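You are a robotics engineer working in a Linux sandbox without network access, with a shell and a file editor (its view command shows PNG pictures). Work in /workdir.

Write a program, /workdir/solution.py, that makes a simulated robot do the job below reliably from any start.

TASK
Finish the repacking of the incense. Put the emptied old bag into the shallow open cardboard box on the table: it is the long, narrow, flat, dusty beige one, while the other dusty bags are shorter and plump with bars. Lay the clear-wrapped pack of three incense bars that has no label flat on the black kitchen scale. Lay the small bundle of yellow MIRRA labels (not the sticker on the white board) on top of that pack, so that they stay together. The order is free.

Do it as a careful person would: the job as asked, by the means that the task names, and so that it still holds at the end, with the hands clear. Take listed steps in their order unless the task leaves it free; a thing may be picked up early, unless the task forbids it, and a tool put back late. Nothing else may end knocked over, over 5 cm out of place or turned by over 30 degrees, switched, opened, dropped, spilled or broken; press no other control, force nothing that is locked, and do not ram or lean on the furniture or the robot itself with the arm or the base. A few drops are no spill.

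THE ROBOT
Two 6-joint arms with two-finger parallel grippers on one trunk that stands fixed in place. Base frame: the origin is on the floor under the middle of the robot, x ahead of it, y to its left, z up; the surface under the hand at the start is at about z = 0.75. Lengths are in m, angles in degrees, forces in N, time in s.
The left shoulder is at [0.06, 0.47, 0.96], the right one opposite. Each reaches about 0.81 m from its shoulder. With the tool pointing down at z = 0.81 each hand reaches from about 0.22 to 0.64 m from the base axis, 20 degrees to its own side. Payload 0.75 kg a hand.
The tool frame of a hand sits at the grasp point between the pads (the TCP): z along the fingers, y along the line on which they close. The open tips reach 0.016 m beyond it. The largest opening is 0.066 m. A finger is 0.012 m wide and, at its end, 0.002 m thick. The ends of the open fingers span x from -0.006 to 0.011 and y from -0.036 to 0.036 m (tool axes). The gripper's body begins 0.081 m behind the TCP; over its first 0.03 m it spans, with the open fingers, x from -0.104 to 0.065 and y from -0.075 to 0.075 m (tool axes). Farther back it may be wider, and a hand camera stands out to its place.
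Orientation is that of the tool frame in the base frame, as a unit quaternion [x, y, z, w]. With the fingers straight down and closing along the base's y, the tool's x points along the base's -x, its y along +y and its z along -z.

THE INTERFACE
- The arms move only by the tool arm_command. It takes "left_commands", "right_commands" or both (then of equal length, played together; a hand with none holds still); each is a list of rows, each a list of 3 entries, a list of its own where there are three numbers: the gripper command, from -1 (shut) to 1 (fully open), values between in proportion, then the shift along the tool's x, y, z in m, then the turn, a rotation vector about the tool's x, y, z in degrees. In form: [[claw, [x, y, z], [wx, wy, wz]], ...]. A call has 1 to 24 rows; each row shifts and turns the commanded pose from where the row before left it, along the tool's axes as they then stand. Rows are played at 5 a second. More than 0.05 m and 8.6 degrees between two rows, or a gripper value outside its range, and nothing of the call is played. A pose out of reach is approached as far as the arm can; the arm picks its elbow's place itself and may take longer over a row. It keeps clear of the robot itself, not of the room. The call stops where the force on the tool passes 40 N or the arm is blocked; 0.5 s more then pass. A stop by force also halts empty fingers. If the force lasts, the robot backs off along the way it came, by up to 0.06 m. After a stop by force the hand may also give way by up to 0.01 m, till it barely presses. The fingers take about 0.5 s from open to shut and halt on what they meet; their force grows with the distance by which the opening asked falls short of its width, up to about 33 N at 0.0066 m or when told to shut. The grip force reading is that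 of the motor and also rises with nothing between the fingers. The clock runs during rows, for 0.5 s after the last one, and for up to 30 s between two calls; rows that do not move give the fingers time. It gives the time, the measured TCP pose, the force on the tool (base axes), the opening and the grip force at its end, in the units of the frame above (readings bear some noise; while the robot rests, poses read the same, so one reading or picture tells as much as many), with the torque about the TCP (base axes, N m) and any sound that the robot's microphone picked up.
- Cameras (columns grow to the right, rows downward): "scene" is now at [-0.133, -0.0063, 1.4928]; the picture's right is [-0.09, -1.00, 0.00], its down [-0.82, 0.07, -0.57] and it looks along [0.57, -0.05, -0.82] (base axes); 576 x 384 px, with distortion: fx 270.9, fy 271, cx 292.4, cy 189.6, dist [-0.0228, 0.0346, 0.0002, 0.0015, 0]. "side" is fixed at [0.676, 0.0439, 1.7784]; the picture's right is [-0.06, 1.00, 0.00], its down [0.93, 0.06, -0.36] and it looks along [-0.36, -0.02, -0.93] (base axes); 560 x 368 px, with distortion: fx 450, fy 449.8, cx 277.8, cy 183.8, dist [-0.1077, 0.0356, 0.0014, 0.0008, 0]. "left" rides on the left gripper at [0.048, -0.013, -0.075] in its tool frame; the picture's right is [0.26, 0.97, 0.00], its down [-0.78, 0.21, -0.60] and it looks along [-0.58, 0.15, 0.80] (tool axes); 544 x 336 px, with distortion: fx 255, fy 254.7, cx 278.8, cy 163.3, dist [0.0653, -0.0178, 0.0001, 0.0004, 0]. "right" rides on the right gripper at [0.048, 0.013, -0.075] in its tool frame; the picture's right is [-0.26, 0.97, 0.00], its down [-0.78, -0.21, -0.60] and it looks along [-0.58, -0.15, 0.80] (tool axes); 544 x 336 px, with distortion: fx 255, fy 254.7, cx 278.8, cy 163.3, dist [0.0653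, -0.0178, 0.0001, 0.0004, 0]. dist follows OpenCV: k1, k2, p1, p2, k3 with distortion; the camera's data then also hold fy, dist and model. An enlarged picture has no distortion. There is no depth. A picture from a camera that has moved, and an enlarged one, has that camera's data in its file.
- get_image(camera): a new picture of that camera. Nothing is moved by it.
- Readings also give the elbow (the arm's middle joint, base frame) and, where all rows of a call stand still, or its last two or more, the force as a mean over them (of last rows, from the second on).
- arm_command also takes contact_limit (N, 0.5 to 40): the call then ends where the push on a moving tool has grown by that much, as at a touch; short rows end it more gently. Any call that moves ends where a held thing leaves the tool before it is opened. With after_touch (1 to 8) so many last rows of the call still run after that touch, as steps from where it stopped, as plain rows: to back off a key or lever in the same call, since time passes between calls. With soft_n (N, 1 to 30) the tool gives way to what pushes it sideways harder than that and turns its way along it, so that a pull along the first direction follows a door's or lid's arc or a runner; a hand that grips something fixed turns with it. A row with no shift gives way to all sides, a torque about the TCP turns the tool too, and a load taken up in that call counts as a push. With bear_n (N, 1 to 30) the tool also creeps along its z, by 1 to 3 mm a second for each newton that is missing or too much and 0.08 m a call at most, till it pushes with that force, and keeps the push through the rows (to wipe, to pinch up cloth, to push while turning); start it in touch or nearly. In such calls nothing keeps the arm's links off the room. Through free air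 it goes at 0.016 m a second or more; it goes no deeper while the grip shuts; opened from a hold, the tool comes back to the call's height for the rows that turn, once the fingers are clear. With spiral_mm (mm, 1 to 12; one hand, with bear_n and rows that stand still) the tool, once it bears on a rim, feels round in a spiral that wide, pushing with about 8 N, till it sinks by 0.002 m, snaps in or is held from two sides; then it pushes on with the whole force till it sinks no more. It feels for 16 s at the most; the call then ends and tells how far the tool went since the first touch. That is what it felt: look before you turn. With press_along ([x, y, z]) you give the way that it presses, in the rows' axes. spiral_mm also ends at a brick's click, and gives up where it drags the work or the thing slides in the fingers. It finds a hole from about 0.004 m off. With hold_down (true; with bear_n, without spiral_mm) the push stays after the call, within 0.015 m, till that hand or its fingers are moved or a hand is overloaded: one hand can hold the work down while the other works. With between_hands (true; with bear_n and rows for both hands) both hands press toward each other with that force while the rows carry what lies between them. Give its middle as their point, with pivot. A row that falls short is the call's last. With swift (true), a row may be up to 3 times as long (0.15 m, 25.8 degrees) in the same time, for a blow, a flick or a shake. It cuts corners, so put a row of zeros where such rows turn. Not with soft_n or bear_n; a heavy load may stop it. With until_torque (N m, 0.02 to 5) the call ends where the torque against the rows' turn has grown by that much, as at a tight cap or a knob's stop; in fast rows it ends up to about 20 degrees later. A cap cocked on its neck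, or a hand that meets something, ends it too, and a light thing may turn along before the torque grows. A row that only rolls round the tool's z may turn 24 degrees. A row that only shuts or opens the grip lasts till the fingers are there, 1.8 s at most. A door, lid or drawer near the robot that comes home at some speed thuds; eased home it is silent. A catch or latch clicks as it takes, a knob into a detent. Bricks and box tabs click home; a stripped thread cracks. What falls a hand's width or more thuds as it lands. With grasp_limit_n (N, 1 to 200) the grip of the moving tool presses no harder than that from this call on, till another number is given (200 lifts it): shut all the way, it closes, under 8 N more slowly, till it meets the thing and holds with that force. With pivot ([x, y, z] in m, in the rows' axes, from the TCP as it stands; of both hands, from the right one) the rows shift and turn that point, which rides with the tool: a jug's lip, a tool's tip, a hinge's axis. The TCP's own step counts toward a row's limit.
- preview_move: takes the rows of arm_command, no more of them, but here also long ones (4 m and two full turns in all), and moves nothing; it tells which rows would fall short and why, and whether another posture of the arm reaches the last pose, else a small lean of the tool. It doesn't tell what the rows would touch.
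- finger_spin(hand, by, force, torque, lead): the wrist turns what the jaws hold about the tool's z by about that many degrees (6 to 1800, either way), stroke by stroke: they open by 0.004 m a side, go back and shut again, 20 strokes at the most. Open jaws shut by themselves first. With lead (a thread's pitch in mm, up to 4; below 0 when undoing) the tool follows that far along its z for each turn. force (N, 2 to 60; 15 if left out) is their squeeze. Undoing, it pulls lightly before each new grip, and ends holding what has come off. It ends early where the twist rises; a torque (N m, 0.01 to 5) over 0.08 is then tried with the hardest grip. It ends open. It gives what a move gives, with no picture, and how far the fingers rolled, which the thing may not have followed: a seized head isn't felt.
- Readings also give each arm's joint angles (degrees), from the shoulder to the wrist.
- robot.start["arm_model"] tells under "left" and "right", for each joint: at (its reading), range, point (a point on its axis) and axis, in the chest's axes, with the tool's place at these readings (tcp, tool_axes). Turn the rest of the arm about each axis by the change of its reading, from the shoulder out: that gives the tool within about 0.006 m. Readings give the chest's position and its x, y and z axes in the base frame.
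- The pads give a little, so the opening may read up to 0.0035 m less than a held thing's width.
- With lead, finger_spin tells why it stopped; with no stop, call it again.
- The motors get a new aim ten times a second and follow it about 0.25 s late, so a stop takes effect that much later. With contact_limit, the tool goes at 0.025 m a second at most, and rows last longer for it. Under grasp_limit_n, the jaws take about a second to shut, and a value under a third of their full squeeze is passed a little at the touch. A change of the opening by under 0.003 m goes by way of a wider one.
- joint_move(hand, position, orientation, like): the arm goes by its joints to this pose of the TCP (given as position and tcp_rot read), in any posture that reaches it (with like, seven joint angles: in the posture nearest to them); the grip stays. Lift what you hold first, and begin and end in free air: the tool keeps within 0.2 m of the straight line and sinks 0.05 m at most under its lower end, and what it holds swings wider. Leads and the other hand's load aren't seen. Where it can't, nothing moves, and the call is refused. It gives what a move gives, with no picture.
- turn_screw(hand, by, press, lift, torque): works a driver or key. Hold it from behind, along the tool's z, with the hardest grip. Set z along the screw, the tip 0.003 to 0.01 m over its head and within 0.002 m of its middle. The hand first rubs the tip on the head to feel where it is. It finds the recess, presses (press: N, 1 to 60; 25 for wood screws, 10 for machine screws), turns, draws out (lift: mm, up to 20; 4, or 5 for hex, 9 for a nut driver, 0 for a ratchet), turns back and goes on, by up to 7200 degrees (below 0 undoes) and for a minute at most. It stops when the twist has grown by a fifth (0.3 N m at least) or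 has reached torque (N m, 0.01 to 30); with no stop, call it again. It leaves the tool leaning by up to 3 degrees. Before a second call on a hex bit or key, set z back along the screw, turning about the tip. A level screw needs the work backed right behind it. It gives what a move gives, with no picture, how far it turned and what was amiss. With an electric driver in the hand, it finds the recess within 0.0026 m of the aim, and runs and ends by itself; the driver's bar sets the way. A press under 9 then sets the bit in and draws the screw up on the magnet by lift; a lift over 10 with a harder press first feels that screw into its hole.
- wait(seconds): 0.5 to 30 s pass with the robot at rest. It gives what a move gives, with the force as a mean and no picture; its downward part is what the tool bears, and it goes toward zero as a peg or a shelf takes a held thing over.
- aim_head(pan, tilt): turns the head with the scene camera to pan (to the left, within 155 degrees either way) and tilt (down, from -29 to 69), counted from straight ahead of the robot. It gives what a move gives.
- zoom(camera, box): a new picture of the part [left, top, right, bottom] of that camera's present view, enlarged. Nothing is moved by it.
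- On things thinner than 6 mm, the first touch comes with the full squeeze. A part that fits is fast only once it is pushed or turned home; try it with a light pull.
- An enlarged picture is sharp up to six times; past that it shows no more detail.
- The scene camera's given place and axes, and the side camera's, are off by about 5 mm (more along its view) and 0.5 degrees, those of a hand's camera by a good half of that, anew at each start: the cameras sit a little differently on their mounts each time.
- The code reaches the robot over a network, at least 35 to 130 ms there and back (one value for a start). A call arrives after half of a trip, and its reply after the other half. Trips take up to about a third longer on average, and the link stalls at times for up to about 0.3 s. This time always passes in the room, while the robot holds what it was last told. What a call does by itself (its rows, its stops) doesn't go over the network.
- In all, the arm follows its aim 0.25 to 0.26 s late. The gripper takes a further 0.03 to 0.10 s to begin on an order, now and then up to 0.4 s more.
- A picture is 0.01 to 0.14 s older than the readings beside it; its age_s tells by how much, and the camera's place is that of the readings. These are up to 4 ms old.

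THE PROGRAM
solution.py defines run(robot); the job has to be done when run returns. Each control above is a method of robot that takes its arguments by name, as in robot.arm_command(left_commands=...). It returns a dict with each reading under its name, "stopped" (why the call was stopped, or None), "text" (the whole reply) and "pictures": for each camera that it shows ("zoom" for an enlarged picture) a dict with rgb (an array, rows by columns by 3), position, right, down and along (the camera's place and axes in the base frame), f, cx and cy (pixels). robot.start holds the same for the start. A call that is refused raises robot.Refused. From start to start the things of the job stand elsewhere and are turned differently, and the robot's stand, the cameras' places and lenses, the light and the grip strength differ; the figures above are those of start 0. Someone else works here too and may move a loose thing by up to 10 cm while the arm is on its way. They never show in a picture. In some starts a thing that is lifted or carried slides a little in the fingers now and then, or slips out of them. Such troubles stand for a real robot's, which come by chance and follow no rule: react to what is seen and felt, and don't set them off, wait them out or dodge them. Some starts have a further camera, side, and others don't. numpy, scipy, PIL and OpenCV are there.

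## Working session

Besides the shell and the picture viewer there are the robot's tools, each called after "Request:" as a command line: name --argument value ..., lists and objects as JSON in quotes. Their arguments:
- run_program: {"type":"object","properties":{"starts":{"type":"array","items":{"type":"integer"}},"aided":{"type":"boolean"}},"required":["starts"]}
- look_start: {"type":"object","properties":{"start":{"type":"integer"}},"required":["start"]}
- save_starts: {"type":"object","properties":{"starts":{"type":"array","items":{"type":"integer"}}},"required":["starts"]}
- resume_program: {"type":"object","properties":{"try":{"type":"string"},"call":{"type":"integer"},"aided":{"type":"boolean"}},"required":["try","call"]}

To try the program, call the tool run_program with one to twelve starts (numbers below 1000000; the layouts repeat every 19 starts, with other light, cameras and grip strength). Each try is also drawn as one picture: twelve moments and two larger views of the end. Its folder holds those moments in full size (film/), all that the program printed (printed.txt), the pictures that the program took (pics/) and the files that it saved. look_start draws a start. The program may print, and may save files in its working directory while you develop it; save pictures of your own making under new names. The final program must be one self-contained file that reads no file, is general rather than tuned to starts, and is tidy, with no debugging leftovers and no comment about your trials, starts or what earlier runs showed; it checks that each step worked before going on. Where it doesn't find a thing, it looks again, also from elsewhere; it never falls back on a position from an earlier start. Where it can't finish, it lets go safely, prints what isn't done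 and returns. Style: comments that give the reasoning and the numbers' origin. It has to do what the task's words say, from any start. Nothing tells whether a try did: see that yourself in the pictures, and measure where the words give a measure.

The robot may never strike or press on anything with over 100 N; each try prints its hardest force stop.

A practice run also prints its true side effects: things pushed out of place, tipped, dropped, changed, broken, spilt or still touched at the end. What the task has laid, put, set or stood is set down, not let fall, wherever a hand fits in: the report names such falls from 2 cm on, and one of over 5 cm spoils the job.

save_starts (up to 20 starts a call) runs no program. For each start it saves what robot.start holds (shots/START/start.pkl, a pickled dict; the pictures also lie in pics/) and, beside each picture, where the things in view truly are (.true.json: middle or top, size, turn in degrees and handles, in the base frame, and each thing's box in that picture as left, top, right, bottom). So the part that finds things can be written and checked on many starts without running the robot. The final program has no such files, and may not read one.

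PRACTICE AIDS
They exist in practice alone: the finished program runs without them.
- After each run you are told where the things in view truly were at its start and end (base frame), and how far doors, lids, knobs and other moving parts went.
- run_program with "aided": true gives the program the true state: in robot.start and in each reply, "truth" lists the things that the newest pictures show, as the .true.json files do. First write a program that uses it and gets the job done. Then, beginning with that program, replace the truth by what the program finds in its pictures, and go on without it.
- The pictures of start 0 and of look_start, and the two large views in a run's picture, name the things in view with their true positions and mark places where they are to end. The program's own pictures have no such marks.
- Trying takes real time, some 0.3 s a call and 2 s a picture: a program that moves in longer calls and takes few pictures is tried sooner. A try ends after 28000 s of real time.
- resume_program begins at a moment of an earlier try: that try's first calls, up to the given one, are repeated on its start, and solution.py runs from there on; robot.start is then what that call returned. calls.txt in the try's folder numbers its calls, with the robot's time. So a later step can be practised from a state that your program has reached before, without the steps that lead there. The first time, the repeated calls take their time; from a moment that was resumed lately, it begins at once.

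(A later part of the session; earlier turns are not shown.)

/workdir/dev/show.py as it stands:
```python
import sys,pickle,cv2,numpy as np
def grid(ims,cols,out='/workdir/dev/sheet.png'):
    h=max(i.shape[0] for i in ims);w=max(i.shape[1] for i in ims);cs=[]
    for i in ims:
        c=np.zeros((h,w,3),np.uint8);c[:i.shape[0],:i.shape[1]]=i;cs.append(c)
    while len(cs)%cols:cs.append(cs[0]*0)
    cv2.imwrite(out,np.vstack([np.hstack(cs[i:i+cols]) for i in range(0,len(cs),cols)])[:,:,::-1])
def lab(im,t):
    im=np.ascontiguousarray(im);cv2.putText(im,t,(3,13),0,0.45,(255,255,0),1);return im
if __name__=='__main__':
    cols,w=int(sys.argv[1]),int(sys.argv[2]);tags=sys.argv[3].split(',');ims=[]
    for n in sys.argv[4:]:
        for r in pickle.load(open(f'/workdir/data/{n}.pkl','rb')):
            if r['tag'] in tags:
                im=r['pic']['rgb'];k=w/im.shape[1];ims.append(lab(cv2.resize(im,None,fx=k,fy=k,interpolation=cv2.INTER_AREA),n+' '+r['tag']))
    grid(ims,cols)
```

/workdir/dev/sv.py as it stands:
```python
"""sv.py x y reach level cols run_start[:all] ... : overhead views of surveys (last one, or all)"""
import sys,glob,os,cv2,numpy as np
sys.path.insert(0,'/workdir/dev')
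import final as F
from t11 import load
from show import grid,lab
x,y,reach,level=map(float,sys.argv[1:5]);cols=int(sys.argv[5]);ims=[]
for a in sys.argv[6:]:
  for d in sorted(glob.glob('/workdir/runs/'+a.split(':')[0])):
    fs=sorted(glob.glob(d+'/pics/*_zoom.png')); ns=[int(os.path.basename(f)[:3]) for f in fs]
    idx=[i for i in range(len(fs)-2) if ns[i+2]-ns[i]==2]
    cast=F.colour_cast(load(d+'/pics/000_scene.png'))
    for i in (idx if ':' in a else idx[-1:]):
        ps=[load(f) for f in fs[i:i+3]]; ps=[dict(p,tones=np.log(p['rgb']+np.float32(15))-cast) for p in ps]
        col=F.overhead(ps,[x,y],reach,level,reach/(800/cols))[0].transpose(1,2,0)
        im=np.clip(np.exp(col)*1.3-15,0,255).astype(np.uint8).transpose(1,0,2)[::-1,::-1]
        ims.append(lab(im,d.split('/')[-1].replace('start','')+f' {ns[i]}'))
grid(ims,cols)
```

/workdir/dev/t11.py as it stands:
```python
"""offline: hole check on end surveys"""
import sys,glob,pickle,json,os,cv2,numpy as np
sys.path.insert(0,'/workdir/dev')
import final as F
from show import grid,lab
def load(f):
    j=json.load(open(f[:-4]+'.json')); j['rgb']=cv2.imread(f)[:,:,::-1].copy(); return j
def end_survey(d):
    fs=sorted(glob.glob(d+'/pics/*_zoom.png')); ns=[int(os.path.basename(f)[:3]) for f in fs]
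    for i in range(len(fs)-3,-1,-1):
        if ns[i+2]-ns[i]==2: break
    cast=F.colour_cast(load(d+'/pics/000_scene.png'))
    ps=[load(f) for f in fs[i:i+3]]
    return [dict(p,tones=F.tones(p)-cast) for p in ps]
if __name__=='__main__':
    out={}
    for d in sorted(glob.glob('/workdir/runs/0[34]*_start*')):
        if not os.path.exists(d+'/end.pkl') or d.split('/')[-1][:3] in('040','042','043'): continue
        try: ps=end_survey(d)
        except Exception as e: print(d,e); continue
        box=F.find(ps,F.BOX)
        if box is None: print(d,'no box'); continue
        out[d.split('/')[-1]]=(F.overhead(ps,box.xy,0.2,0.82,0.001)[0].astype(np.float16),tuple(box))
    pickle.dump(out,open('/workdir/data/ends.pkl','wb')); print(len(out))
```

View /workdir/dev/sheet.png

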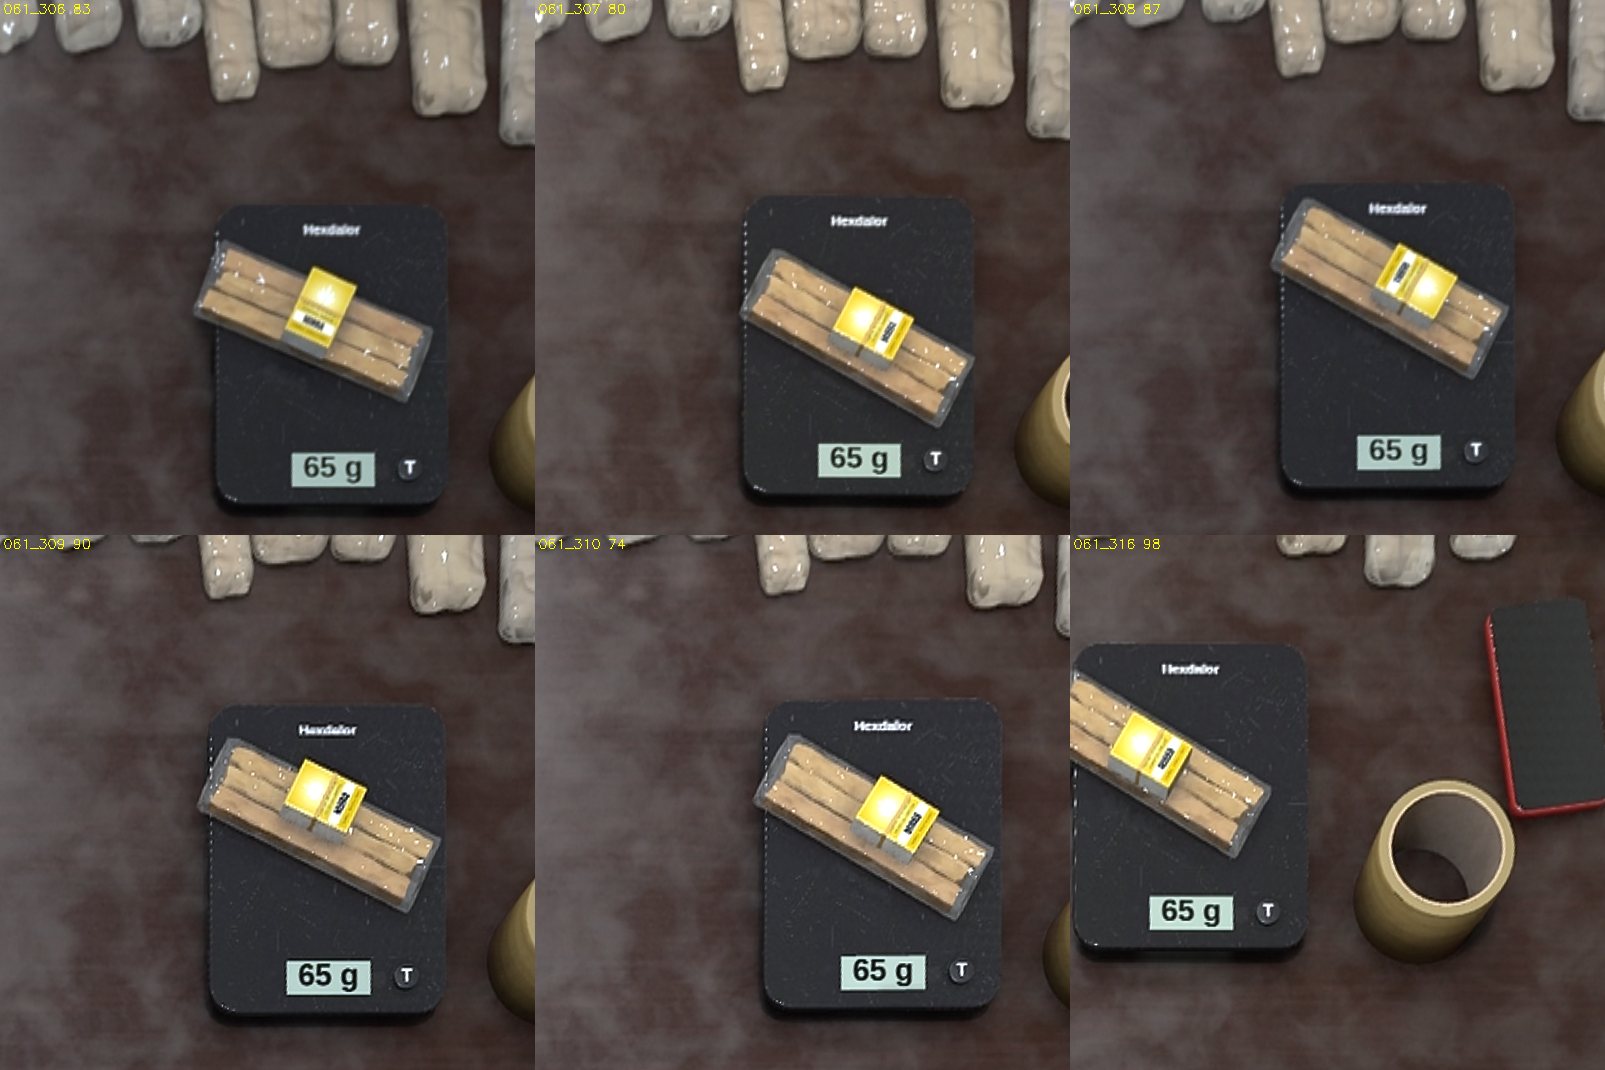

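Request:
run_program --starts '[311,312,313,314,315,317,318,319,320,321,322,323]'

```text
start 311: the program ran to its end; ended at 92 s after 77 calls; force stops 0; side effects: none; picture: runs/062_start311/film.png
truly, at the start (base frame, m): empty dusty bag middle [0.504, 0.067, 0.756]; order box top [0.418, 0.226, 0.756], turned -89.0 degrees; unlabelled incense pack middle [0.403, -0.077, 0.756], turned -54.0 degrees; kitchen scale pan top [0.468, -0.3, 0.768], turned -90.0 degrees; bundle of mirra labels middle [0.545, -0.071, 0.755], turned 111.0 degrees; open order box middle [0.418, 0.226, 0.787], turned -89.0 degrees; kitchen scale middle [0.45, -0.3, 0.759], turned -90.0 degrees; kitchen scale tare button middle [0.364, -0.355, 0.769], slid to -0.0 (shut 0.0, open 0.002); label slip middle [0.479, 0.065, 0.751], its own corners [[0.455, 0.074, 0.751], [0.456, 0.053, 0.751], [0.504, 0.057, 0.751], [0.502, 0.078, 0.751]], 100% lying open; sealed bundle of cellophane bags middle [0.404, 0.421, 0.752], its own corners [[0.294, 0.518, 0.753], [0.261, 0.456, 0.753], [0.514, 0.325, 0.752], [0.547, 0.387, 0.753]], 100% lying open; new cellophane bag middle [0.399, 0.427, 0.755]; packing tape roll middle [0.387, -0.471, 0.774], turned -90.0 degrees
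truly, at the end (base frame, m): empty dusty bag middle [0.352, 0.248, 0.771]; order box top [0.416, 0.229, 0.756], turned -88.0 degrees; unlabelled incense pack middle [0.453, -0.287, 0.774], turned -29.0 degrees; kitchen scale pan top [0.468, -0.3, 0.768], turned -90.0 degrees; bundle of mirra labels middle [0.445, -0.291, 0.785], turned 151.0 degrees; packing tape roll middle [0.387, -0.471, 0.774], turned -90.0 degrees; kitchen scale tare button middle [0.364, -0.355, 0.769], slid to -0.0 (shut 0.0, open 0.002); new cellophane bag middle [0.399, 0.427, 0.755]; sealed bundle of cellophane bags middle [0.404, 0.421, 0.752], its own corners [[0.294, 0.518, 0.753], [0.261, 0.456, 0.753], [0.514, 0.325, 0.752], [0.547, 0.387, 0.753]], 100% lying open; crumpled empty bag middle [0.398, 0.553, 0.762]; crumpled empty bag middle [0.459, 0.482, 0.757]; kitchen scale middle [0.45, -0.3, 0.759], turned -90.0 degrees; open order box middle [0.416, 0.229, 0.787], turned -88.0 degrees; pino incense bar middle [0.468, 0.234, 0.788], turned 58.0 degrees; dusty pino bag middle [0.466, 0.226, 0.788]; label slip middle [0.378, 0.219, 0.758], its own corners [[0.404, 0.215, 0.759], [0.393, 0.197, 0.76], [0.352, 0.222, 0.757], [0.363, 0.24, 0.757]], 100% lying open
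truly, parts that move: kitchen scale tare button slides from 0 (shut) to 2 (open) mm: -0 at the start, -0 to -0 on the way, -0 at the end
Trouble in laying the pack on the scale: the fingers closed to 0.0001, which is not the thing's width
All three steps are done.
Out of place: the full bag that clung to the empty one has been dragged along.

start 312: the program ran to its end; ended at 92 s after 84 calls; force stops 0; side effects: none; picture: runs/062_start312/film.png
truly, at the start (base frame, m): empty dusty bag middle [0.504, 0.117, 0.756]; order box top [0.418, 0.276, 0.756], turned -89.0 degrees; unlabelled incense pack middle [0.417, -0.047, 0.756], turned 97.0 degrees; kitchen scale pan top [0.468, -0.25, 0.768], turned -90.0 degrees; bundle of mirra labels middle [0.46, 0.035, 0.755], turned -143.0 degrees; kitchen scale tare button middle [0.364, -0.305, 0.769], slid to -0.0 (shut 0.0, open 0.002); kitchen scale middle [0.45, -0.25, 0.759], turned -90.0 degrees; open order box middle [0.418, 0.276, 0.787], turned -89.0 degrees; label slip middle [0.479, 0.115, 0.751], its own corners [[0.455, 0.124, 0.751], [0.456, 0.103, 0.751], [0.504, 0.107, 0.751], [0.502, 0.128, 0.751]], 100% lying open; packing tape roll middle [0.387, -0.421, 0.774], turned -90.0 degrees; sealed bundle of cellophane bags middle [0.404, 0.471, 0.752], its own corners [[0.294, 0.568, 0.753], [0.261, 0.506, 0.753], [0.514, 0.375, 0.752], [0.547, 0.437, 0.753]], 100% lying open; new cellophane bag middle [0.399, 0.477, 0.755]
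truly, at the end (base frame, m): empty dusty bag middle [0.412, 0.383, 0.809]; order box top [0.331, 0.304, 0.756], turned -77.0 degrees; unlabelled incense pack middle [0.456, -0.242, 0.774], turned 152.0 degrees; kitchen scale pan top [0.468, -0.25, 0.768], turned -90.0 degrees; bundle of mirra labels middle [0.451, -0.252, 0.785], turned -119.0 degrees; packing tape roll middle [0.387, -0.421, 0.774], turned -90.0 degrees; new cellophane bag middle [0.397, 0.487, 0.755]; label slip middle [0.362, 0.321, 0.772], its own corners [[0.344, 0.305, 0.761], [0.364, 0.298, 0.76], [0.379, 0.336, 0.784], [0.36, 0.344, 0.784]], 100% lying open; open order box middle [0.331, 0.304, 0.787], turned -77.0 degrees; sealed bundle of cellophane bags middle [0.404, 0.471, 0.752], its own corners [[0.294, 0.568, 0.753], [0.261, 0.506, 0.753], [0.514, 0.375, 0.752], [0.547, 0.437, 0.753]], 100% lying open; kitchen scale tare button middle [0.364, -0.305, 0.769], slid to -0.0 (shut 0.0, open 0.002); crumpled empty bag middle [0.398, 0.603, 0.762]; crumpled empty bag middle [0.458, 0.533, 0.756]; dusty pino bag middle [0.514, 0.354, 0.764]; pino incense bar middle [0.52, 0.358, 0.762], turned 179.0 degrees; new cellophane bag middle [0.438, -0.625, 0.75]
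truly, parts that move: kitchen scale tare button slides from 0 (shut) to 2 (open) mm: -0 at the start, -0 to -0 on the way, -0 at the end
Trouble in putting the empty bag into the box: it lies across the rim, where a new pinch would drag the box along
Trouble in putting the empty bag into the box: it lies across the rim, where a new pinch would drag the box along
Trouble in putting the empty bag into the box: it lies across the rim, where a new pinch would drag the box along
Trouble in putting the empty bag into the box: it lies across the rim, where a new pinch would drag the box along
Trouble in putting the empty bag into the box: it lies across the rim, where a new pinch would drag the box along
Not done: putting the empty bag into the box.
Out of place: the full bag that clung to the empty one has been dragged along.

start 313: the program ran to its end; ended at 158 s after 106 calls; force stops 3, the hardest at 40 N; side effects: none; picture: runs/062_start313/film.png
truly, at the start (base frame, m): empty dusty bag middle [0.504, 0.066, 0.756]; order box top [0.418, 0.226, 0.756], turned -89.0 degrees; unlabelled incense pack middle [0.375, -0.096, 0.756], turned -2.0 degrees; kitchen scale pan top [0.468, -0.3, 0.768], turned -90.0 degrees; bundle of mirra labels middle [0.622, -0.085, 0.755], turned -9.0 degrees; kitchen scale tare button middle [0.364, -0.355, 0.769], slid to -0.0 (shut 0.0, open 0.002); open order box middle [0.418, 0.226, 0.787], turned -89.0 degrees; kitchen scale middle [0.45, -0.3, 0.759], turned -90.0 degrees; label slip middle [0.479, 0.065, 0.751], its own corners [[0.455, 0.074, 0.751], [0.456, 0.053, 0.751], [0.504, 0.057, 0.751], [0.502, 0.077, 0.751]], 100% lying open; packing tape roll middle [0.387, -0.471, 0.774], turned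 -90.0 degrees; sealed bundle of cellophane bags middle [0.404, 0.421, 0.752], its own corners [[0.294, 0.518, 0.753], [0.262, 0.456, 0.753], [0.514, 0.324, 0.752], [0.547, 0.387, 0.753]], 100% lying open; new cellophane bag middle [0.399, 0.427, 0.755]
truly, at the end (base frame, m): empty dusty bag middle [0.334, 0.24, 0.777]; order box top [0.409, 0.235, 0.756], turned -86.0 degrees; unlabelled incense pack middle [0.472, -0.299, 0.774], turned -29.0 degrees; kitchen scale pan top [0.468, -0.3, 0.768], turned -90.0 degrees; bundle of mirra labels middle [0.474, -0.298, 0.785], turned -29.0 degrees; packing tape roll middle [0.387, -0.471, 0.774], turned -90.0 degrees; kitchen scale tare button middle [0.364, -0.355, 0.769], slid to -0.0 (shut 0.0, open 0.002); new cellophane bag middle [0.398, 0.432, 0.755]; sealed bundle of cellophane bags middle [0.404, 0.421, 0.752], its own corners [[0.294, 0.518, 0.753], [0.262, 0.456, 0.753], [0.514, 0.325, 0.752], [0.547, 0.387, 0.753]], 100% lying open; crumpled empty bag middle [0.398, 0.552, 0.762]; crumpled empty bag middle [0.458, 0.482, 0.756]; kitchen scale middle [0.45, -0.3, 0.759], turned -90.0 degrees; open order box middle [0.409, 0.234, 0.787], turned -86.0 degrees; pino incense bar middle [0.451, 0.236, 0.763], turned 47.0 degrees; mobile phone middle [0.525, -0.565, 0.754], turned -82.0 degrees; dusty pino bag middle [0.449, 0.228, 0.764]
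truly, parts that move: kitchen scale tare button slides from 0 (shut) to 2 (open) mm: -0 at the start, -0 to -0 on the way, -0 at the end
Trouble in laying the pack on the scale: stopped in row 8 (right hand): the held thing left the tool; the commanded pose is now the measured one
Trouble in laying the labels on the pack: someone has moved the labels
All three steps are done.
Out of place: the full bag that clung to the empty one has been dragged along.

start 314: the program ran to its end; ended at 148 s after 116 calls; force stops 1, the hardest at 40 N; side effects: none; picture: runs/062_start314/film.png
truly, at the start (base frame, m): empty dusty bag middle [0.504, 0.067, 0.756]; order box top [0.418, 0.226, 0.756], turned -89.0 degrees; unlabelled incense pack middle [0.394, -0.082, 0.756], turned -29.0 degrees; kitchen scale pan top [0.468, -0.3, 0.768], turned -90.0 degrees; bundle of mirra labels middle [0.544, -0.059, 0.755], turned -165.0 degrees; open order box middle [0.418, 0.226, 0.787], turned -89.0 degrees; kitchen scale middle [0.45, -0.3, 0.759], turned -90.0 degrees; kitchen scale tare button middle [0.364, -0.355, 0.769], slid to -0.0 (shut 0.0, open 0.002); label slip middle [0.479, 0.065, 0.751], its own corners [[0.455, 0.074, 0.751], [0.456, 0.053, 0.751], [0.504, 0.057, 0.751], [0.502, 0.078, 0.751]], 100% lying open; packing tape roll middle [0.387, -0.471, 0.774], turned -90.0 degrees; sealed bundle of cellophane bags middle [0.404, 0.421, 0.752], its own corners [[0.294, 0.518, 0.753], [0.261, 0.456, 0.753], [0.514, 0.325, 0.752], [0.547, 0.387, 0.753]], 100% lying open; new cellophane bag middle [0.399, 0.427, 0.755]
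truly, at the end (base frame, m): empty dusty bag middle [0.354, 0.257, 0.778]; order box top [0.414, 0.227, 0.756], turned -89.0 degrees; unlabelled incense pack middle [0.479, -0.319, 0.774], turned -30.0 degrees; kitchen scale pan top [0.464, -0.302, 0.768], turned -91.0 degrees; bundle of mirra labels middle [0.474, -0.304, 0.785], turned -27.0 degrees; packing tape roll middle [0.387, -0.471, 0.774], turned -90.0 degrees; kitchen scale tare button middle [0.36, -0.355, 0.769], slid to -0.0 (shut 0.0, open 0.002); new cellophane bag middle [0.399, 0.427, 0.755]; sealed bundle of cellophane bags middle [0.404, 0.421, 0.752], its own corners [[0.294, 0.518, 0.753], [0.261, 0.456, 0.753], [0.514, 0.325, 0.752], [0.547, 0.387, 0.753]], 100% lying open; crumpled empty bag middle [0.398, 0.553, 0.762]; crumpled empty bag middle [0.459, 0.482, 0.757]; kitchen scale middle [0.446, -0.302, 0.759], turned -91.0 degrees; label slip middle [0.376, 0.227, 0.764], its own corners [[0.402, 0.227, 0.758], [0.396, 0.211, 0.77], [0.351, 0.227, 0.769], [0.357, 0.244, 0.757]], 98% lying open; open order box middle [0.414, 0.227, 0.787], turned -89.0 degrees; mobile phone middle [0.525, -0.565, 0.754], turned -82.0 degrees; pino incense bar middle [0.455, 0.234, 0.763], turned 44.0 degrees
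truly, parts that move: kitchen scale tare button slides from 0 (shut) to 2 (open) mm: -0 at the start, -0 to -0 on the way, -0 at the end
Trouble in laying the pack on the scale: the fingers closed to 0.0247, which is not the thing's width
All three steps are done.
Out of place: the full bag that clung to the empty one has been dragged along.

start 315: the program ran to its end; ended at 85 s after 65 calls; force stops 0; side effects: none; picture: runs/062_start315/film.png
truly, at the start (base frame, m): empty dusty bag middle [0.504, 0.067, 0.756]; order box top [0.418, 0.226, 0.756], turned -89.0 degrees; unlabelled incense pack middle [0.404, -0.146, 0.756], turned 92.0 degrees; kitchen scale pan top [0.468, -0.3, 0.768], turned -90.0 degrees; bundle of mirra labels middle [0.457, -0.076, 0.755], turned 95.0 degrees; tape strip middle [0.25, 0.086, 0.75], turned -96.0 degrees; open order box middle [0.418, 0.226, 0.787], turned -89.0 degrees; kitchen scale tare button middle [0.364, -0.355, 0.769], slid to -0.0 (shut 0.0, open 0.002); label slip middle [0.479, 0.065, 0.751], its own corners [[0.455, 0.074, 0.751], [0.456, 0.053, 0.751], [0.504, 0.057, 0.751], [0.502, 0.078, 0.751]], 100% lying open; kitchen scale middle [0.45, -0.3, 0.759], turned -90.0 degrees; packing tape roll middle [0.387, -0.471, 0.774], turned -90.0 degrees
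truly, at the end (base frame, m): empty dusty bag middle [0.314, 0.275, 0.792]; order box top [0.376, 0.242, 0.757], turned -86.0 degrees; unlabelled incense pack middle [0.454, -0.283, 0.774], turned 152.0 degrees; kitchen scale pan top [0.468, -0.3, 0.768], turned -90.0 degrees; bundle of mirra labels middle [0.453, -0.283, 0.785], turned 153.0 degrees; label slip middle [0.285, 0.267, 0.819], its own corners [[0.26, 0.269, 0.827], [0.266, 0.249, 0.824], [0.309, 0.265, 0.81], [0.303, 0.285, 0.813]], 100% lying open; packing tape roll middle [0.387, -0.471, 0.774], turned -90.0 degrees; kitchen scale tare button middle [0.364, -0.355, 0.769], slid to -0.0 (shut 0.0, open 0.002); new cellophane bag middle [0.399, 0.433, 0.755]; sealed bundle of cellophane bags middle [0.404, 0.421, 0.752], its own corners [[0.294, 0.518, 0.753], [0.261, 0.456, 0.753], [0.514, 0.325, 0.752], [0.547, 0.387, 0.753]], 100% lying open; crumpled empty bag middle [0.398, 0.553, 0.762]; crumpled empty bag middle [0.459, 0.482, 0.756]; open order box middle [0.376, 0.241, 0.788], turned -86.0 degrees; kitchen scale middle [0.45, -0.3, 0.759], turned -90.0 degrees; pino incense bar middle [0.45, 0.238, 0.794], turned 51.0 degrees; dusty pino bag middle [0.447, 0.235, 0.79]
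truly, parts that move: kitchen scale tare button slides from 0 (shut) to 2 (open) mm: -0 at the start, -0 to -0 on the way, -0 at the end
All three steps are done.
Out of place: the full bag that clung to the empty one has been dragged along.

start 317: the program ran to its end; ended at 81 s after 64 calls; force stops 0; side effects: none; picture: runs/062_start317/film.png
truly, at the start (base frame, m): empty dusty bag middle [0.504, 0.066, 0.756]; order box top [0.418, 0.226, 0.756], turned -89.0 degrees; unlabelled incense pack middle [0.361, -0.134, 0.756], turned -84.0 degrees; kitchen scale pan top [0.468, -0.3, 0.768], turned -90.0 degrees; bundle of mirra labels middle [0.59, -0.117, 0.755], turned -73.0 degrees; open order box middle [0.418, 0.226, 0.787], turned -89.0 degrees; label slip middle [0.479, 0.065, 0.751], its own corners [[0.455, 0.074, 0.751], [0.456, 0.053, 0.751], [0.504, 0.057, 0.751], [0.502, 0.077, 0.751]], 100% lying open; kitchen scale tare button middle [0.364, -0.355, 0.769], slid to -0.0 (shut 0.0, open 0.002); kitchen scale middle [0.45, -0.3, 0.759], turned -90.0 degrees; packing tape roll middle [0.387, -0.471, 0.774], turned -90.0 degrees
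truly, at the end (base frame, m): empty dusty bag middle [0.346, 0.236, 0.777]; order box top [0.416, 0.228, 0.756], turned -88.0 degrees; unlabelled incense pack middle [0.456, -0.287, 0.774], turned -26.0 degrees; kitchen scale pan top [0.467, -0.3, 0.768], turned -90.0 degrees; bundle of mirra labels middle [0.449, -0.292, 0.785], turned -26.0 degrees; packing tape roll middle [0.387, -0.471, 0.774], turned -90.0 degrees; kitchen scale tare button middle [0.363, -0.355, 0.769], slid to -0.0 (shut 0.0, open 0.002); new cellophane bag middle [0.399, 0.427, 0.755]; sealed bundle of cellophane bags middle [0.404, 0.421, 0.752], its own corners [[0.294, 0.518, 0.753], [0.262, 0.456, 0.753], [0.514, 0.324, 0.752], [0.547, 0.386, 0.753]], 100% lying open; crumpled empty bag middle [0.398, 0.552, 0.762]; crumpled empty bag middle [0.459, 0.482, 0.757]; kitchen scale middle [0.449, -0.3, 0.759], turned -90.0 degrees; open order box middle [0.416, 0.227, 0.787], turned -88.0 degrees; dusty pino bag middle [0.453, 0.229, 0.764]; mobile phone middle [0.525, -0.565, 0.754], turned -82.0 degrees; pino incense bar middle [0.461, 0.231, 0.763], turned 46.0 degrees
truly, parts that move: kitchen scale tare button slides from 0 (shut) to 2 (open) mm: -0 at the start, -0 to -0 on the way, -0 at the end
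All three steps are done.
Out of place: the full bag that clung to the empty one has been dragged along.

start 318: the program ran to its end; ended at 82 s after 64 calls; force stops 8, the hardest at 40 N; side effects: none; picture: runs/062_start318/film.png
truly, at the start (base frame, m): empty dusty bag middle [0.504, 0.067, 0.756]; order box top [0.418, 0.226, 0.756], turned -89.0 degrees; unlabelled incense pack middle [0.45, -0.062, 0.756], turned 171.0 degrees; kitchen scale pan top [0.468, -0.3, 0.768], turned -90.0 degrees; bundle of mirra labels middle [0.584, -0.116, 0.755], turned 140.0 degrees; open order box middle [0.418, 0.226, 0.787], turned -89.0 degrees; label slip middle [0.479, 0.065, 0.751], its own corners [[0.455, 0.074, 0.751], [0.456, 0.053, 0.751], [0.504, 0.057, 0.751], [0.502, 0.078, 0.751]], 100% lying open; kitchen scale middle [0.45, -0.3, 0.759], turned -90.0 degrees; kitchen scale tare button middle [0.364, -0.355, 0.769], slid to -0.0 (shut 0.0, open 0.002); sealed bundle of cellophane bags middle [0.404, 0.421, 0.752], its own corners [[0.294, 0.518, 0.753], [0.261, 0.456, 0.753], [0.514, 0.325, 0.752], [0.547, 0.387, 0.753]], 100% lying open; new cellophane bag middle [0.399, 0.427, 0.755]; packing tape roll middle [0.387, -0.471, 0.774], turned -90.0 degrees; pino incense bar middle [0.69, 0.055, 0.756], turned -82.0 degrees
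truly, at the end (base frame, m): empty dusty bag middle [0.536, 0.089, 0.836]; order box top [0.416, 0.23, 0.756], turned -87.0 degrees; unlabelled incense pack middle [0.46, -0.29, 0.774], turned 153.0 degrees; kitchen scale pan top [0.468, -0.3, 0.768], turned -90.0 degrees; bundle of mirra labels middle [0.454, -0.299, 0.785], turned 152.0 degrees; label slip middle [0.454, 0.092, 0.79], its own corners [[0.438, 0.103, 0.773], [0.435, 0.082, 0.775], [0.47, 0.081, 0.808], [0.472, 0.102, 0.806]], 86% lying open; pino incense bar middle [0.669, 0.061, 0.777], turned -85.0 degrees; dusty pino bag middle [0.674, 0.057, 0.777]; pino incense bar middle [0.662, 0.05, 0.769], turned -109.0 degrees; pino label slip middle [0.713, 0.045, 0.774], its own corners [[0.696, 0.065, 0.786], [0.685, 0.037, 0.771], [0.731, 0.027, 0.759], [0.742, 0.052, 0.778]], 97% lying open; open order box middle [0.416, 0.23, 0.787], turned -87.0 degrees; canela incense bar middle [0.79, 0.123, 0.756], turned -79.0 degrees; canela incense bar middle [0.795, 0.11, 0.756], turned -79.0 degrees; rosa incense bar middle [0.787, 0.014, 0.756], turned -84.0 degrees; dusty canela bag middle [0.805, 0.119, 0.757]; rosa incense bar middle [0.791, -0.002, 0.756], turned -84.0 degrees
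truly, parts that move: kitchen scale tare button slides from 0 (shut) to 2 (open) mm: -0 at the start, -0 to -0 on the way, -0 at the end
Trouble in putting the empty bag into the box: stopped in row 8 (left hand): the force on the tool passed its limit at 40 N (the readings are from after the stop); the commanded pose is now the measured one
Trouble in drawing the arms back: stopped in row 6 (left hand): the force on the tool passed its limit at 40 N (the readings are from after the stop); the commanded pose is now the measured one
Trouble in drawing the arms back: stopped in row 4 (left hand): the force on the tool passed its limit at 40 N (the readings are from after the stop); the commanded pose is now the measured one
Trouble in drawing the arms back: stopped in row 6 (left hand): the force on the tool passed its limit at 40 N (the readings are from after the stop); the commanded pose is now the measured one
Trouble in drawing the arms back: stopped in row 4 (left hand): the force on the tool passed its limit at 40 N (the readings are from after the stop); the commanded pose is now the measured one
Trouble in drawing the arms back: stopped in row 3 (left hand): the force on the tool passed its limit at 40 N (the readings are from after the stop); the commanded pose is now the measured one
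Not done: putting the empty bag into the box.

start 319: the program ran to its end; ended at 135 s after 115 calls; force stops 0; side effects: none; picture: runs/062_start319/film.png
truly, at the start (base frame, m): empty dusty bag middle [0.554, 0.116, 0.756]; order box top [0.456, 0.272, 0.756], turned -92.0 degrees; unlabelled incense pack middle [0.454, -0.057, 0.756], turned -38.0 degrees; kitchen scale pan top [0.518, -0.25, 0.768], turned -90.0 degrees; bundle of mirra labels middle [0.638, -0.105, 0.755], turned -2.0 degrees; open order box middle [0.456, 0.272, 0.787], turned -92.0 degrees; kitchen scale tare button middle [0.414, -0.305, 0.769], slid to -0.0 (shut 0.0, open 0.002); label slip middle [0.529, 0.115, 0.751], its own corners [[0.505, 0.124, 0.751], [0.506, 0.103, 0.751], [0.554, 0.107, 0.751], [0.552, 0.127, 0.751]], 100% lying open; kitchen scale middle [0.5, -0.25, 0.759], turned -90.0 degrees; packing tape roll middle [0.437, -0.421, 0.774], turned -90.0 degrees
truly, at the end (base frame, m): empty dusty bag middle [0.377, 0.341, 0.787]; order box top [0.448, 0.282, 0.756], turned -89.0 degrees; unlabelled incense pack middle [0.531, -0.25, 0.774], turned -32.0 degrees; kitchen scale pan top [0.518, -0.25, 0.768], turned -90.0 degrees; bundle of mirra labels middle [0.527, -0.246, 0.785], turned 60.0 degrees; label slip middle [0.365, 0.347, 0.768], its own corners [[0.388, 0.356, 0.761], [0.387, 0.335, 0.76], [0.342, 0.337, 0.776], [0.343, 0.358, 0.777]], 100% lying open; packing tape roll middle [0.437, -0.421, 0.774], turned -90.0 degrees; new cellophane bag middle [0.449, 0.478, 0.755]; sealed bundle of cellophane bags middle [0.454, 0.471, 0.752], its own corners [[0.344, 0.568, 0.753], [0.312, 0.506, 0.753], [0.564, 0.375, 0.752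], [0.597, 0.437, 0.753]], 100% lying open; kitchen scale tare button middle [0.414, -0.305, 0.769], slid to -0.0 (shut 0.0, open 0.002); crumpled empty bag middle [0.448, 0.602, 0.762]; open order box middle [0.448, 0.282, 0.787], turned -89.0 degrees; crumpled empty bag middle [0.509, 0.532, 0.757]; dusty pino bag middle [0.501, 0.277, 0.764]; pino incense bar middle [0.506, 0.28, 0.763], turned 36.0 degrees; new cellophane bag middle [0.488, -0.625, 0.75]
truly, parts that move: kitchen scale tare button slides from 0 (shut) to 2 (open) mm: -0 at the start, -0 to -0 on the way, -0 at the end
Trouble in laying the pack on the scale: the fingers closed to 0.0000, which is not the thing's width
Trouble in laying the labels on the pack: the fingers closed to 0.0000, which is not the thing's width
All three steps are done.
Out of place: the full bag that clung to the empty one has been dragged along.

start 320: the program ran to its end; ended at 111 s after 83 calls; force stops 0; side effects: none; picture: runs/062_start320/film.png
truly, at the start (base frame, m): empty dusty bag middle [0.554, 0.066, 0.756]; order box top [0.468, 0.226, 0.756], turned -89.0 degrees; unlabelled incense pack middle [0.437, -0.093, 0.756], turned -106.0 degrees; kitchen scale pan top [0.518, -0.3, 0.768], turned -90.0 degrees; bundle of mirra labels middle [0.63, -0.118, 0.755], turned -166.0 degrees; tape strip middle [0.3, 0.086, 0.75], turned -96.0 degrees; kitchen scale tare button middle [0.414, -0.355, 0.769], slid to -0.0 (shut 0.0, open 0.002); open order box middle [0.468, 0.226, 0.787], turned -89.0 degrees; kitchen scale middle [0.5, -0.3, 0.759], turned -90.0 degrees; label slip middle [0.529, 0.065, 0.751], its own corners [[0.505, 0.074, 0.751], [0.506, 0.053, 0.751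], [0.554, 0.057, 0.751], [0.552, 0.077, 0.751]], 100% lying open; packing tape roll middle [0.437, -0.471, 0.774], turned -90.0 degrees; sealed bundle of cellophane bags middle [0.454, 0.421, 0.752], its own corners [[0.344, 0.518, 0.753], [0.312, 0.456, 0.753], [0.564, 0.324, 0.752], [0.597, 0.387, 0.753]], 100% lying open; new cellophane bag middle [0.449, 0.427, 0.755]
truly, at the end (base frame, m): empty dusty bag middle [0.393, 0.258, 0.779]; order box top [0.462, 0.239, 0.757], turned -85.0 degrees; unlabelled incense pack middle [0.521, -0.295, 0.774], turned -26.0 degrees; kitchen scale pan top [0.518, -0.3, 0.768], turned -90.0 degrees; bundle of mirra labels middle [0.521, -0.294, 0.785], turned -114.0 degrees; packing tape roll middle [0.437, -0.471, 0.774], turned -90.0 degrees; new cellophane bag middle [0.442, 0.435, 0.755]; kitchen scale tare button middle [0.414, -0.355, 0.769], slid to -0.0 (shut 0.0, open 0.002); sealed bundle of cellophane bags middle [0.454, 0.421, 0.752], its own corners [[0.344, 0.518, 0.753], [0.312, 0.456, 0.753], [0.564, 0.325, 0.752], [0.597, 0.387, 0.753]], 100% lying open; crumpled empty bag middle [0.448, 0.552, 0.762]; crumpled empty bag middle [0.507, 0.483, 0.756]; label slip middle [0.426, 0.229, 0.765], its own corners [[0.451, 0.232, 0.757], [0.449, 0.218, 0.773], [0.401, 0.226, 0.773], [0.404, 0.241, 0.757]], 83% lying open; open order box middle [0.462, 0.238, 0.788], turned -85.0 degrees; kitchen scale middle [0.5, -0.3, 0.759], turned -90.0 degrees; pino incense bar middle [0.496, 0.238, 0.763], turned 53.0 degrees; dusty pino bag middle [0.497, 0.228, 0.764]
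truly, parts that move: kitchen scale tare button slides from 0 (shut) to 2 (open) mm: -0 at the start, -0 to -0 on the way, -0 at the end
Trouble in laying the pack on the scale: stopped in row 2 (right hand): the held thing left the tool; the commanded pose is now the measured one
All three steps are done.
Out of place: the full bag that clung to the empty one has been dragged along.

start 321: the program ran to its end; ended at 86 s after 65 calls; force stops 0; side effects: none; picture: runs/062_start321/film.png
truly, at the start (base frame, m): empty dusty bag middle [0.504, 0.067, 0.756]; order box top [0.418, 0.226, 0.756], turned -89.0 degrees; unlabelled incense pack middle [0.373, -0.108, 0.756], turned 0.0 degrees; kitchen scale pan top [0.468, -0.3, 0.768], turned -90.0 degrees; bundle of mirra labels middle [0.626, -0.227, 0.755], turned -9.0 degrees; kitchen scale tare button middle [0.364, -0.355, 0.769], slid to -0.0 (shut 0.0, open 0.002); kitchen scale middle [0.45, -0.3, 0.759], turned -90.0 degrees; tape strip middle [0.25, 0.035, 0.75], turned -90.0 degrees; tape strip middle [0.25, 0.086, 0.75], turned -96.0 degrees; packing tape roll middle [0.387, -0.471, 0.774], turned -90.0 degrees; open order box middle [0.418, 0.226, 0.787], turned -89.0 degrees; label slip middle [0.479, 0.065, 0.751], its own corners [[0.455, 0.074, 0.751], [0.456, 0.053, 0.751], [0.504, 0.057, 0.751], [0.502, 0.078, 0.751]], 100% lying open; mobile phone middle [0.525, -0.565, 0.754], turned -82.0 degrees
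truly, at the end (base frame, m): empty dusty bag middle [0.355, 0.251, 0.78]; order box top [0.413, 0.234, 0.757], turned -86.0 degrees; unlabelled incense pack middle [0.468, -0.293, 0.774], turned -30.0 degrees; kitchen scale pan top [0.468, -0.3, 0.768], turned -90.0 degrees; bundle of mirra labels middle [0.467, -0.306, 0.785], turned 62.0 degrees; packing tape roll middle [0.387, -0.471, 0.774], turned -90.0 degrees; kitchen scale tare button middle [0.364, -0.355, 0.769], slid to -0.0 (shut 0.0, open 0.002); new cellophane bag middle [0.397, 0.431, 0.755]; sealed bundle of cellophane bags middle [0.404, 0.421, 0.752], its own corners [[0.294, 0.518, 0.753], [0.261, 0.456, 0.753], [0.514, 0.325, 0.752], [0.546, 0.387, 0.753]], 100% lying open; crumpled empty bag middle [0.398, 0.553, 0.762]; crumpled empty bag middle [0.458, 0.482, 0.756]; kitchen scale middle [0.45, -0.3, 0.759], turned -90.0 degrees; open order box middle [0.414, 0.234, 0.788], turned -86.0 degrees; dusty pino bag middle [0.443, 0.238, 0.775]; pino incense bar middle [0.448, 0.24, 0.773], turned -81.0 degrees; mobile phone middle [0.525, -0.565, 0.754], turned -82.0 degrees
truly, parts that move: kitchen scale tare button slides from 0 (shut) to 2 (open) mm: -0 at the start, -0 to -0 on the way, -0 at the end
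All three steps are done.
Out of place: the full bag that clung to the empty one has been dragged along.

start 322: the program ran to its end; ended at 96 s after 85 calls; force stops 0; side effects: none; picture: runs/062_start322/film.png
truly, at the start (base frame, m): empty dusty bag middle [0.504, 0.066, 0.756]; order box top [0.418, 0.226, 0.756], turned -89.0 degrees; unlabelled incense pack middle [0.35, -0.104, 0.756], turned 110.0 degrees; kitchen scale pan top [0.468, -0.3, 0.768], turned -90.0 degrees; bundle of mirra labels middle [0.619, -0.182, 0.755], turned 106.0 degrees; kitchen scale middle [0.45, -0.3, 0.759], turned -90.0 degrees; kitchen scale tare button middle [0.364, -0.355, 0.769], slid to -0.0 (shut 0.0, open 0.002); open order box middle [0.418, 0.226, 0.787], turned -89.0 degrees; packing tape roll middle [0.387, -0.471, 0.774], turned -90.0 degrees; label slip middle [0.479, 0.065, 0.751], its own corners [[0.455, 0.074, 0.751], [0.456, 0.053, 0.751], [0.504, 0.057, 0.751], [0.502, 0.077, 0.751]], 100% lying open; wide copal incense bar middle [0.743, -0.224, 0.756], turned -83.0 degrees
truly, at the end (base frame, m): empty dusty bag middle [0.352, 0.242, 0.773]; order box top [0.384, 0.238, 0.757], turned -86.0 degrees; unlabelled incense pack middle [0.472, -0.302, 0.774], turned 150.0 degrees; kitchen scale pan top [0.468, -0.3, 0.768], turned -90.0 degrees; bundle of mirra labels middle [0.464, -0.311, 0.785], turned 149.0 degrees; packing tape roll middle [0.387, -0.471, 0.774], turned -90.0 degrees; kitchen scale tare button middle [0.364, -0.355, 0.769], slid to -0.0 (shut 0.0, open 0.002); new cellophane bag middle [0.397, 0.434, 0.755]; sealed bundle of cellophane bags middle [0.404, 0.421, 0.752], its own corners [[0.294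, 0.518, 0.753], [0.262, 0.456, 0.753], [0.514, 0.325, 0.752], [0.547, 0.386, 0.753]], 100% lying open; crumpled empty bag middle [0.398, 0.552, 0.762]; crumpled empty bag middle [0.458, 0.482, 0.756]; dusty pino bag middle [0.474, 0.253, 0.81]; pino incense bar middle [0.474, 0.254, 0.81], turned 70.0 degrees; open order box middle [0.384, 0.237, 0.788], turned -86.0 degrees; kitchen scale middle [0.45, -0.3, 0.759], turned -90.0 degrees; pino label slip middle [0.536, 0.226, 0.827], its own corners [[0.51, 0.223, 0.824], [0.522, 0.25, 0.836], [0.556, 0.218, 0.845], [0.554, 0.207, 0.814]], 76% lying open
truly, parts that move: kitchen scale tare button slides from 0 (shut) to 2 (open) mm: -0 at the start, -0 to -0 on the way, -0 at the end
Trouble in putting the empty bag into the box: it lies across the rim, where a new pinch would drag the box along
Trouble in putting the empty bag into the box: it lies across the rim, where a new pinch would drag the box along
Trouble in putting the empty bag into the box: it lies across the rim, where a new pinch would drag the box along
Trouble in putting the empty bag into the box: it lies across the rim, where a new pinch would drag the box along
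Trouble in putting the empty bag into the box: it lies across the rim, where a new pinch would drag the box along
Not done: putting the empty bag into the box.
Out of place: the full bag that clung to the empty one has been dragged along.

start 323: the program ran to its end; ended at 81 s after 64 calls; force stops 0; side effects: none; picture: runs/062_start323/film.png
truly, at the start (base frame, m): empty dusty bag middle [0.504, 0.116, 0.756]; order box top [0.418, 0.276, 0.756], turned -89.0 degrees; unlabelled incense pack middle [0.353, -0.04, 0.756], turned 58.0 degrees; kitchen scale pan top [0.468, -0.25, 0.768], turned -90.0 degrees; bundle of mirra labels middle [0.555, -0.006, 0.755], turned 30.0 degrees; label slip middle [0.479, 0.115, 0.751], its own corners [[0.455, 0.124, 0.751], [0.456, 0.103, 0.751], [0.504, 0.107, 0.751], [0.502, 0.127, 0.751]], 100% lying open; open order box middle [0.418, 0.276, 0.787], turned -89.0 degrees; kitchen scale tare button middle [0.364, -0.305, 0.769], slid to -0.0 (shut 0.0, open 0.002); kitchen scale middle [0.45, -0.25, 0.759], turned -90.0 degrees
truly, at the end (base frame, m): empty dusty bag middle [0.314, 0.34, 0.794]; order box top [0.392, 0.29, 0.757], turned -85.0 degrees; unlabelled incense pack middle [0.471, -0.247, 0.774], turned 149.0 degrees; kitchen scale pan top [0.468, -0.25, 0.768], turned -90.0 degrees; bundle of mirra labels middle [0.461, -0.257, 0.785], turned 60.0 degrees; label slip middle [0.273, 0.362, 0.782], its own corners [[0.282, 0.374, 0.761], [0.282, 0.353, 0.76], [0.263, 0.351, 0.804], [0.264, 0.372, 0.805]], 51% lying open; packing tape roll middle [0.387, -0.421, 0.774], turned -90.0 degrees; new cellophane bag middle [0.397, 0.486, 0.755]; sealed bundle of cellophane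 bags middle [0.404, 0.471, 0.752], its own corners [[0.294, 0.568, 0.753], [0.262, 0.506, 0.753], [0.514, 0.375, 0.752], [0.547, 0.437, 0.753]], 100% lying open; kitchen scale tare button middle [0.364, -0.305, 0.769], slid to -0.0 (shut 0.0, open 0.002); open order box middle [0.392, 0.289, 0.788], turned -85.0 degrees; crumpled empty bag middle [0.398, 0.602, 0.762]; crumpled empty bag middle [0.458, 0.532, 0.756]; dusty pino bag middle [0.44, 0.288, 0.777]; pino incense bar middle [0.445, 0.292, 0.775], turned 47.0 degrees; pino incense bar middle [0.477, 0.242, 0.798], turned 47.0 degrees
truly, parts that move: kitchen scale tare button slides from 0 (shut) to 2 (open) mm: -0 at the start, -0 to -0 on the way, -0 at the end
All three steps are done.
Out of place: the full bag that clung to the empty one has been dragged along.
```

```bash
cd /workdir/dev; python sv.py 0.47 0.22 0.27 0.757 4 '062_start*' 2>&1 | tail -3; tail -32 ../runs/062_start318/calls.txt | cut -c1-220; ls ../runs/062_start318/film ../runs/062_start318/pics | tr '\n' ' '
```

```text
33 35.8 s arm_command
34 36.8 s arm_command
35 37.5 s arm_command
36 38.3 s arm_command
37 40.1 s arm_command
38 42.7 s arm_command
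39 42.7 s zoom
40 42.8 s zoom
41 42.9 s zoom
42 47.1 s arm_command
43 47.2 s get_image
44 48.2 s arm_command
45 48.3 s get_image
46 49.7 s arm_command
47 50.5 s arm_command
48 51.5 s arm_command
49 53.0 s arm_command
50 53.8 s arm_command
51 54.6 s arm_command
52 57.4 s arm_command
53 58.1 s arm_command
54 61.0 s arm_command
55 62.4 s arm_command
56 64.2 s arm_command
57 65.8 s arm_command
58 68.3 s arm_command
59 69.2 s arm_command
60 76.3 s arm_command
61 77.6 s arm_command
62 79.5 s arm_command
63 81.1 s arm_command
64 82.1 s arm_command
../runs/062_start318/film: 00_0s.png 01_1s.png 02_12s.png 03_17s.png 04_26s.png 05_37s.png 06_43s.png 07_54s.png 08_61s.png 09_68s.png 10_82s.png 11_82s.png  ../runs/062_start318/pics: 000_left.json 000_left.png 000_right.json 000_right.png 000_scene.json 000_scene.png 000_side.json 000_side.png 002_scene.json 002_scene.png 004_zoom.json 004_zoom.png 005_zoom.json 005_zoom.png 006_zoom.json 006_zoom.png 009_right.json 009_right.png 011_right.json 011_right.png 023_zoom.json 023_zoom.png 024_zoom.json 024_zoom.png 025_zoom.json 025_zoom.png 028_right.json 028_right.png 030_right.json 030_right.png 032_right.json 032_right.png 046_zoom.json 046_zoom.png 047_zoom.json 047_zoom.png 048_zoom.json 048_zoom.png 050_left.json 050_left.png 053_left.json 053_left.png 
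```

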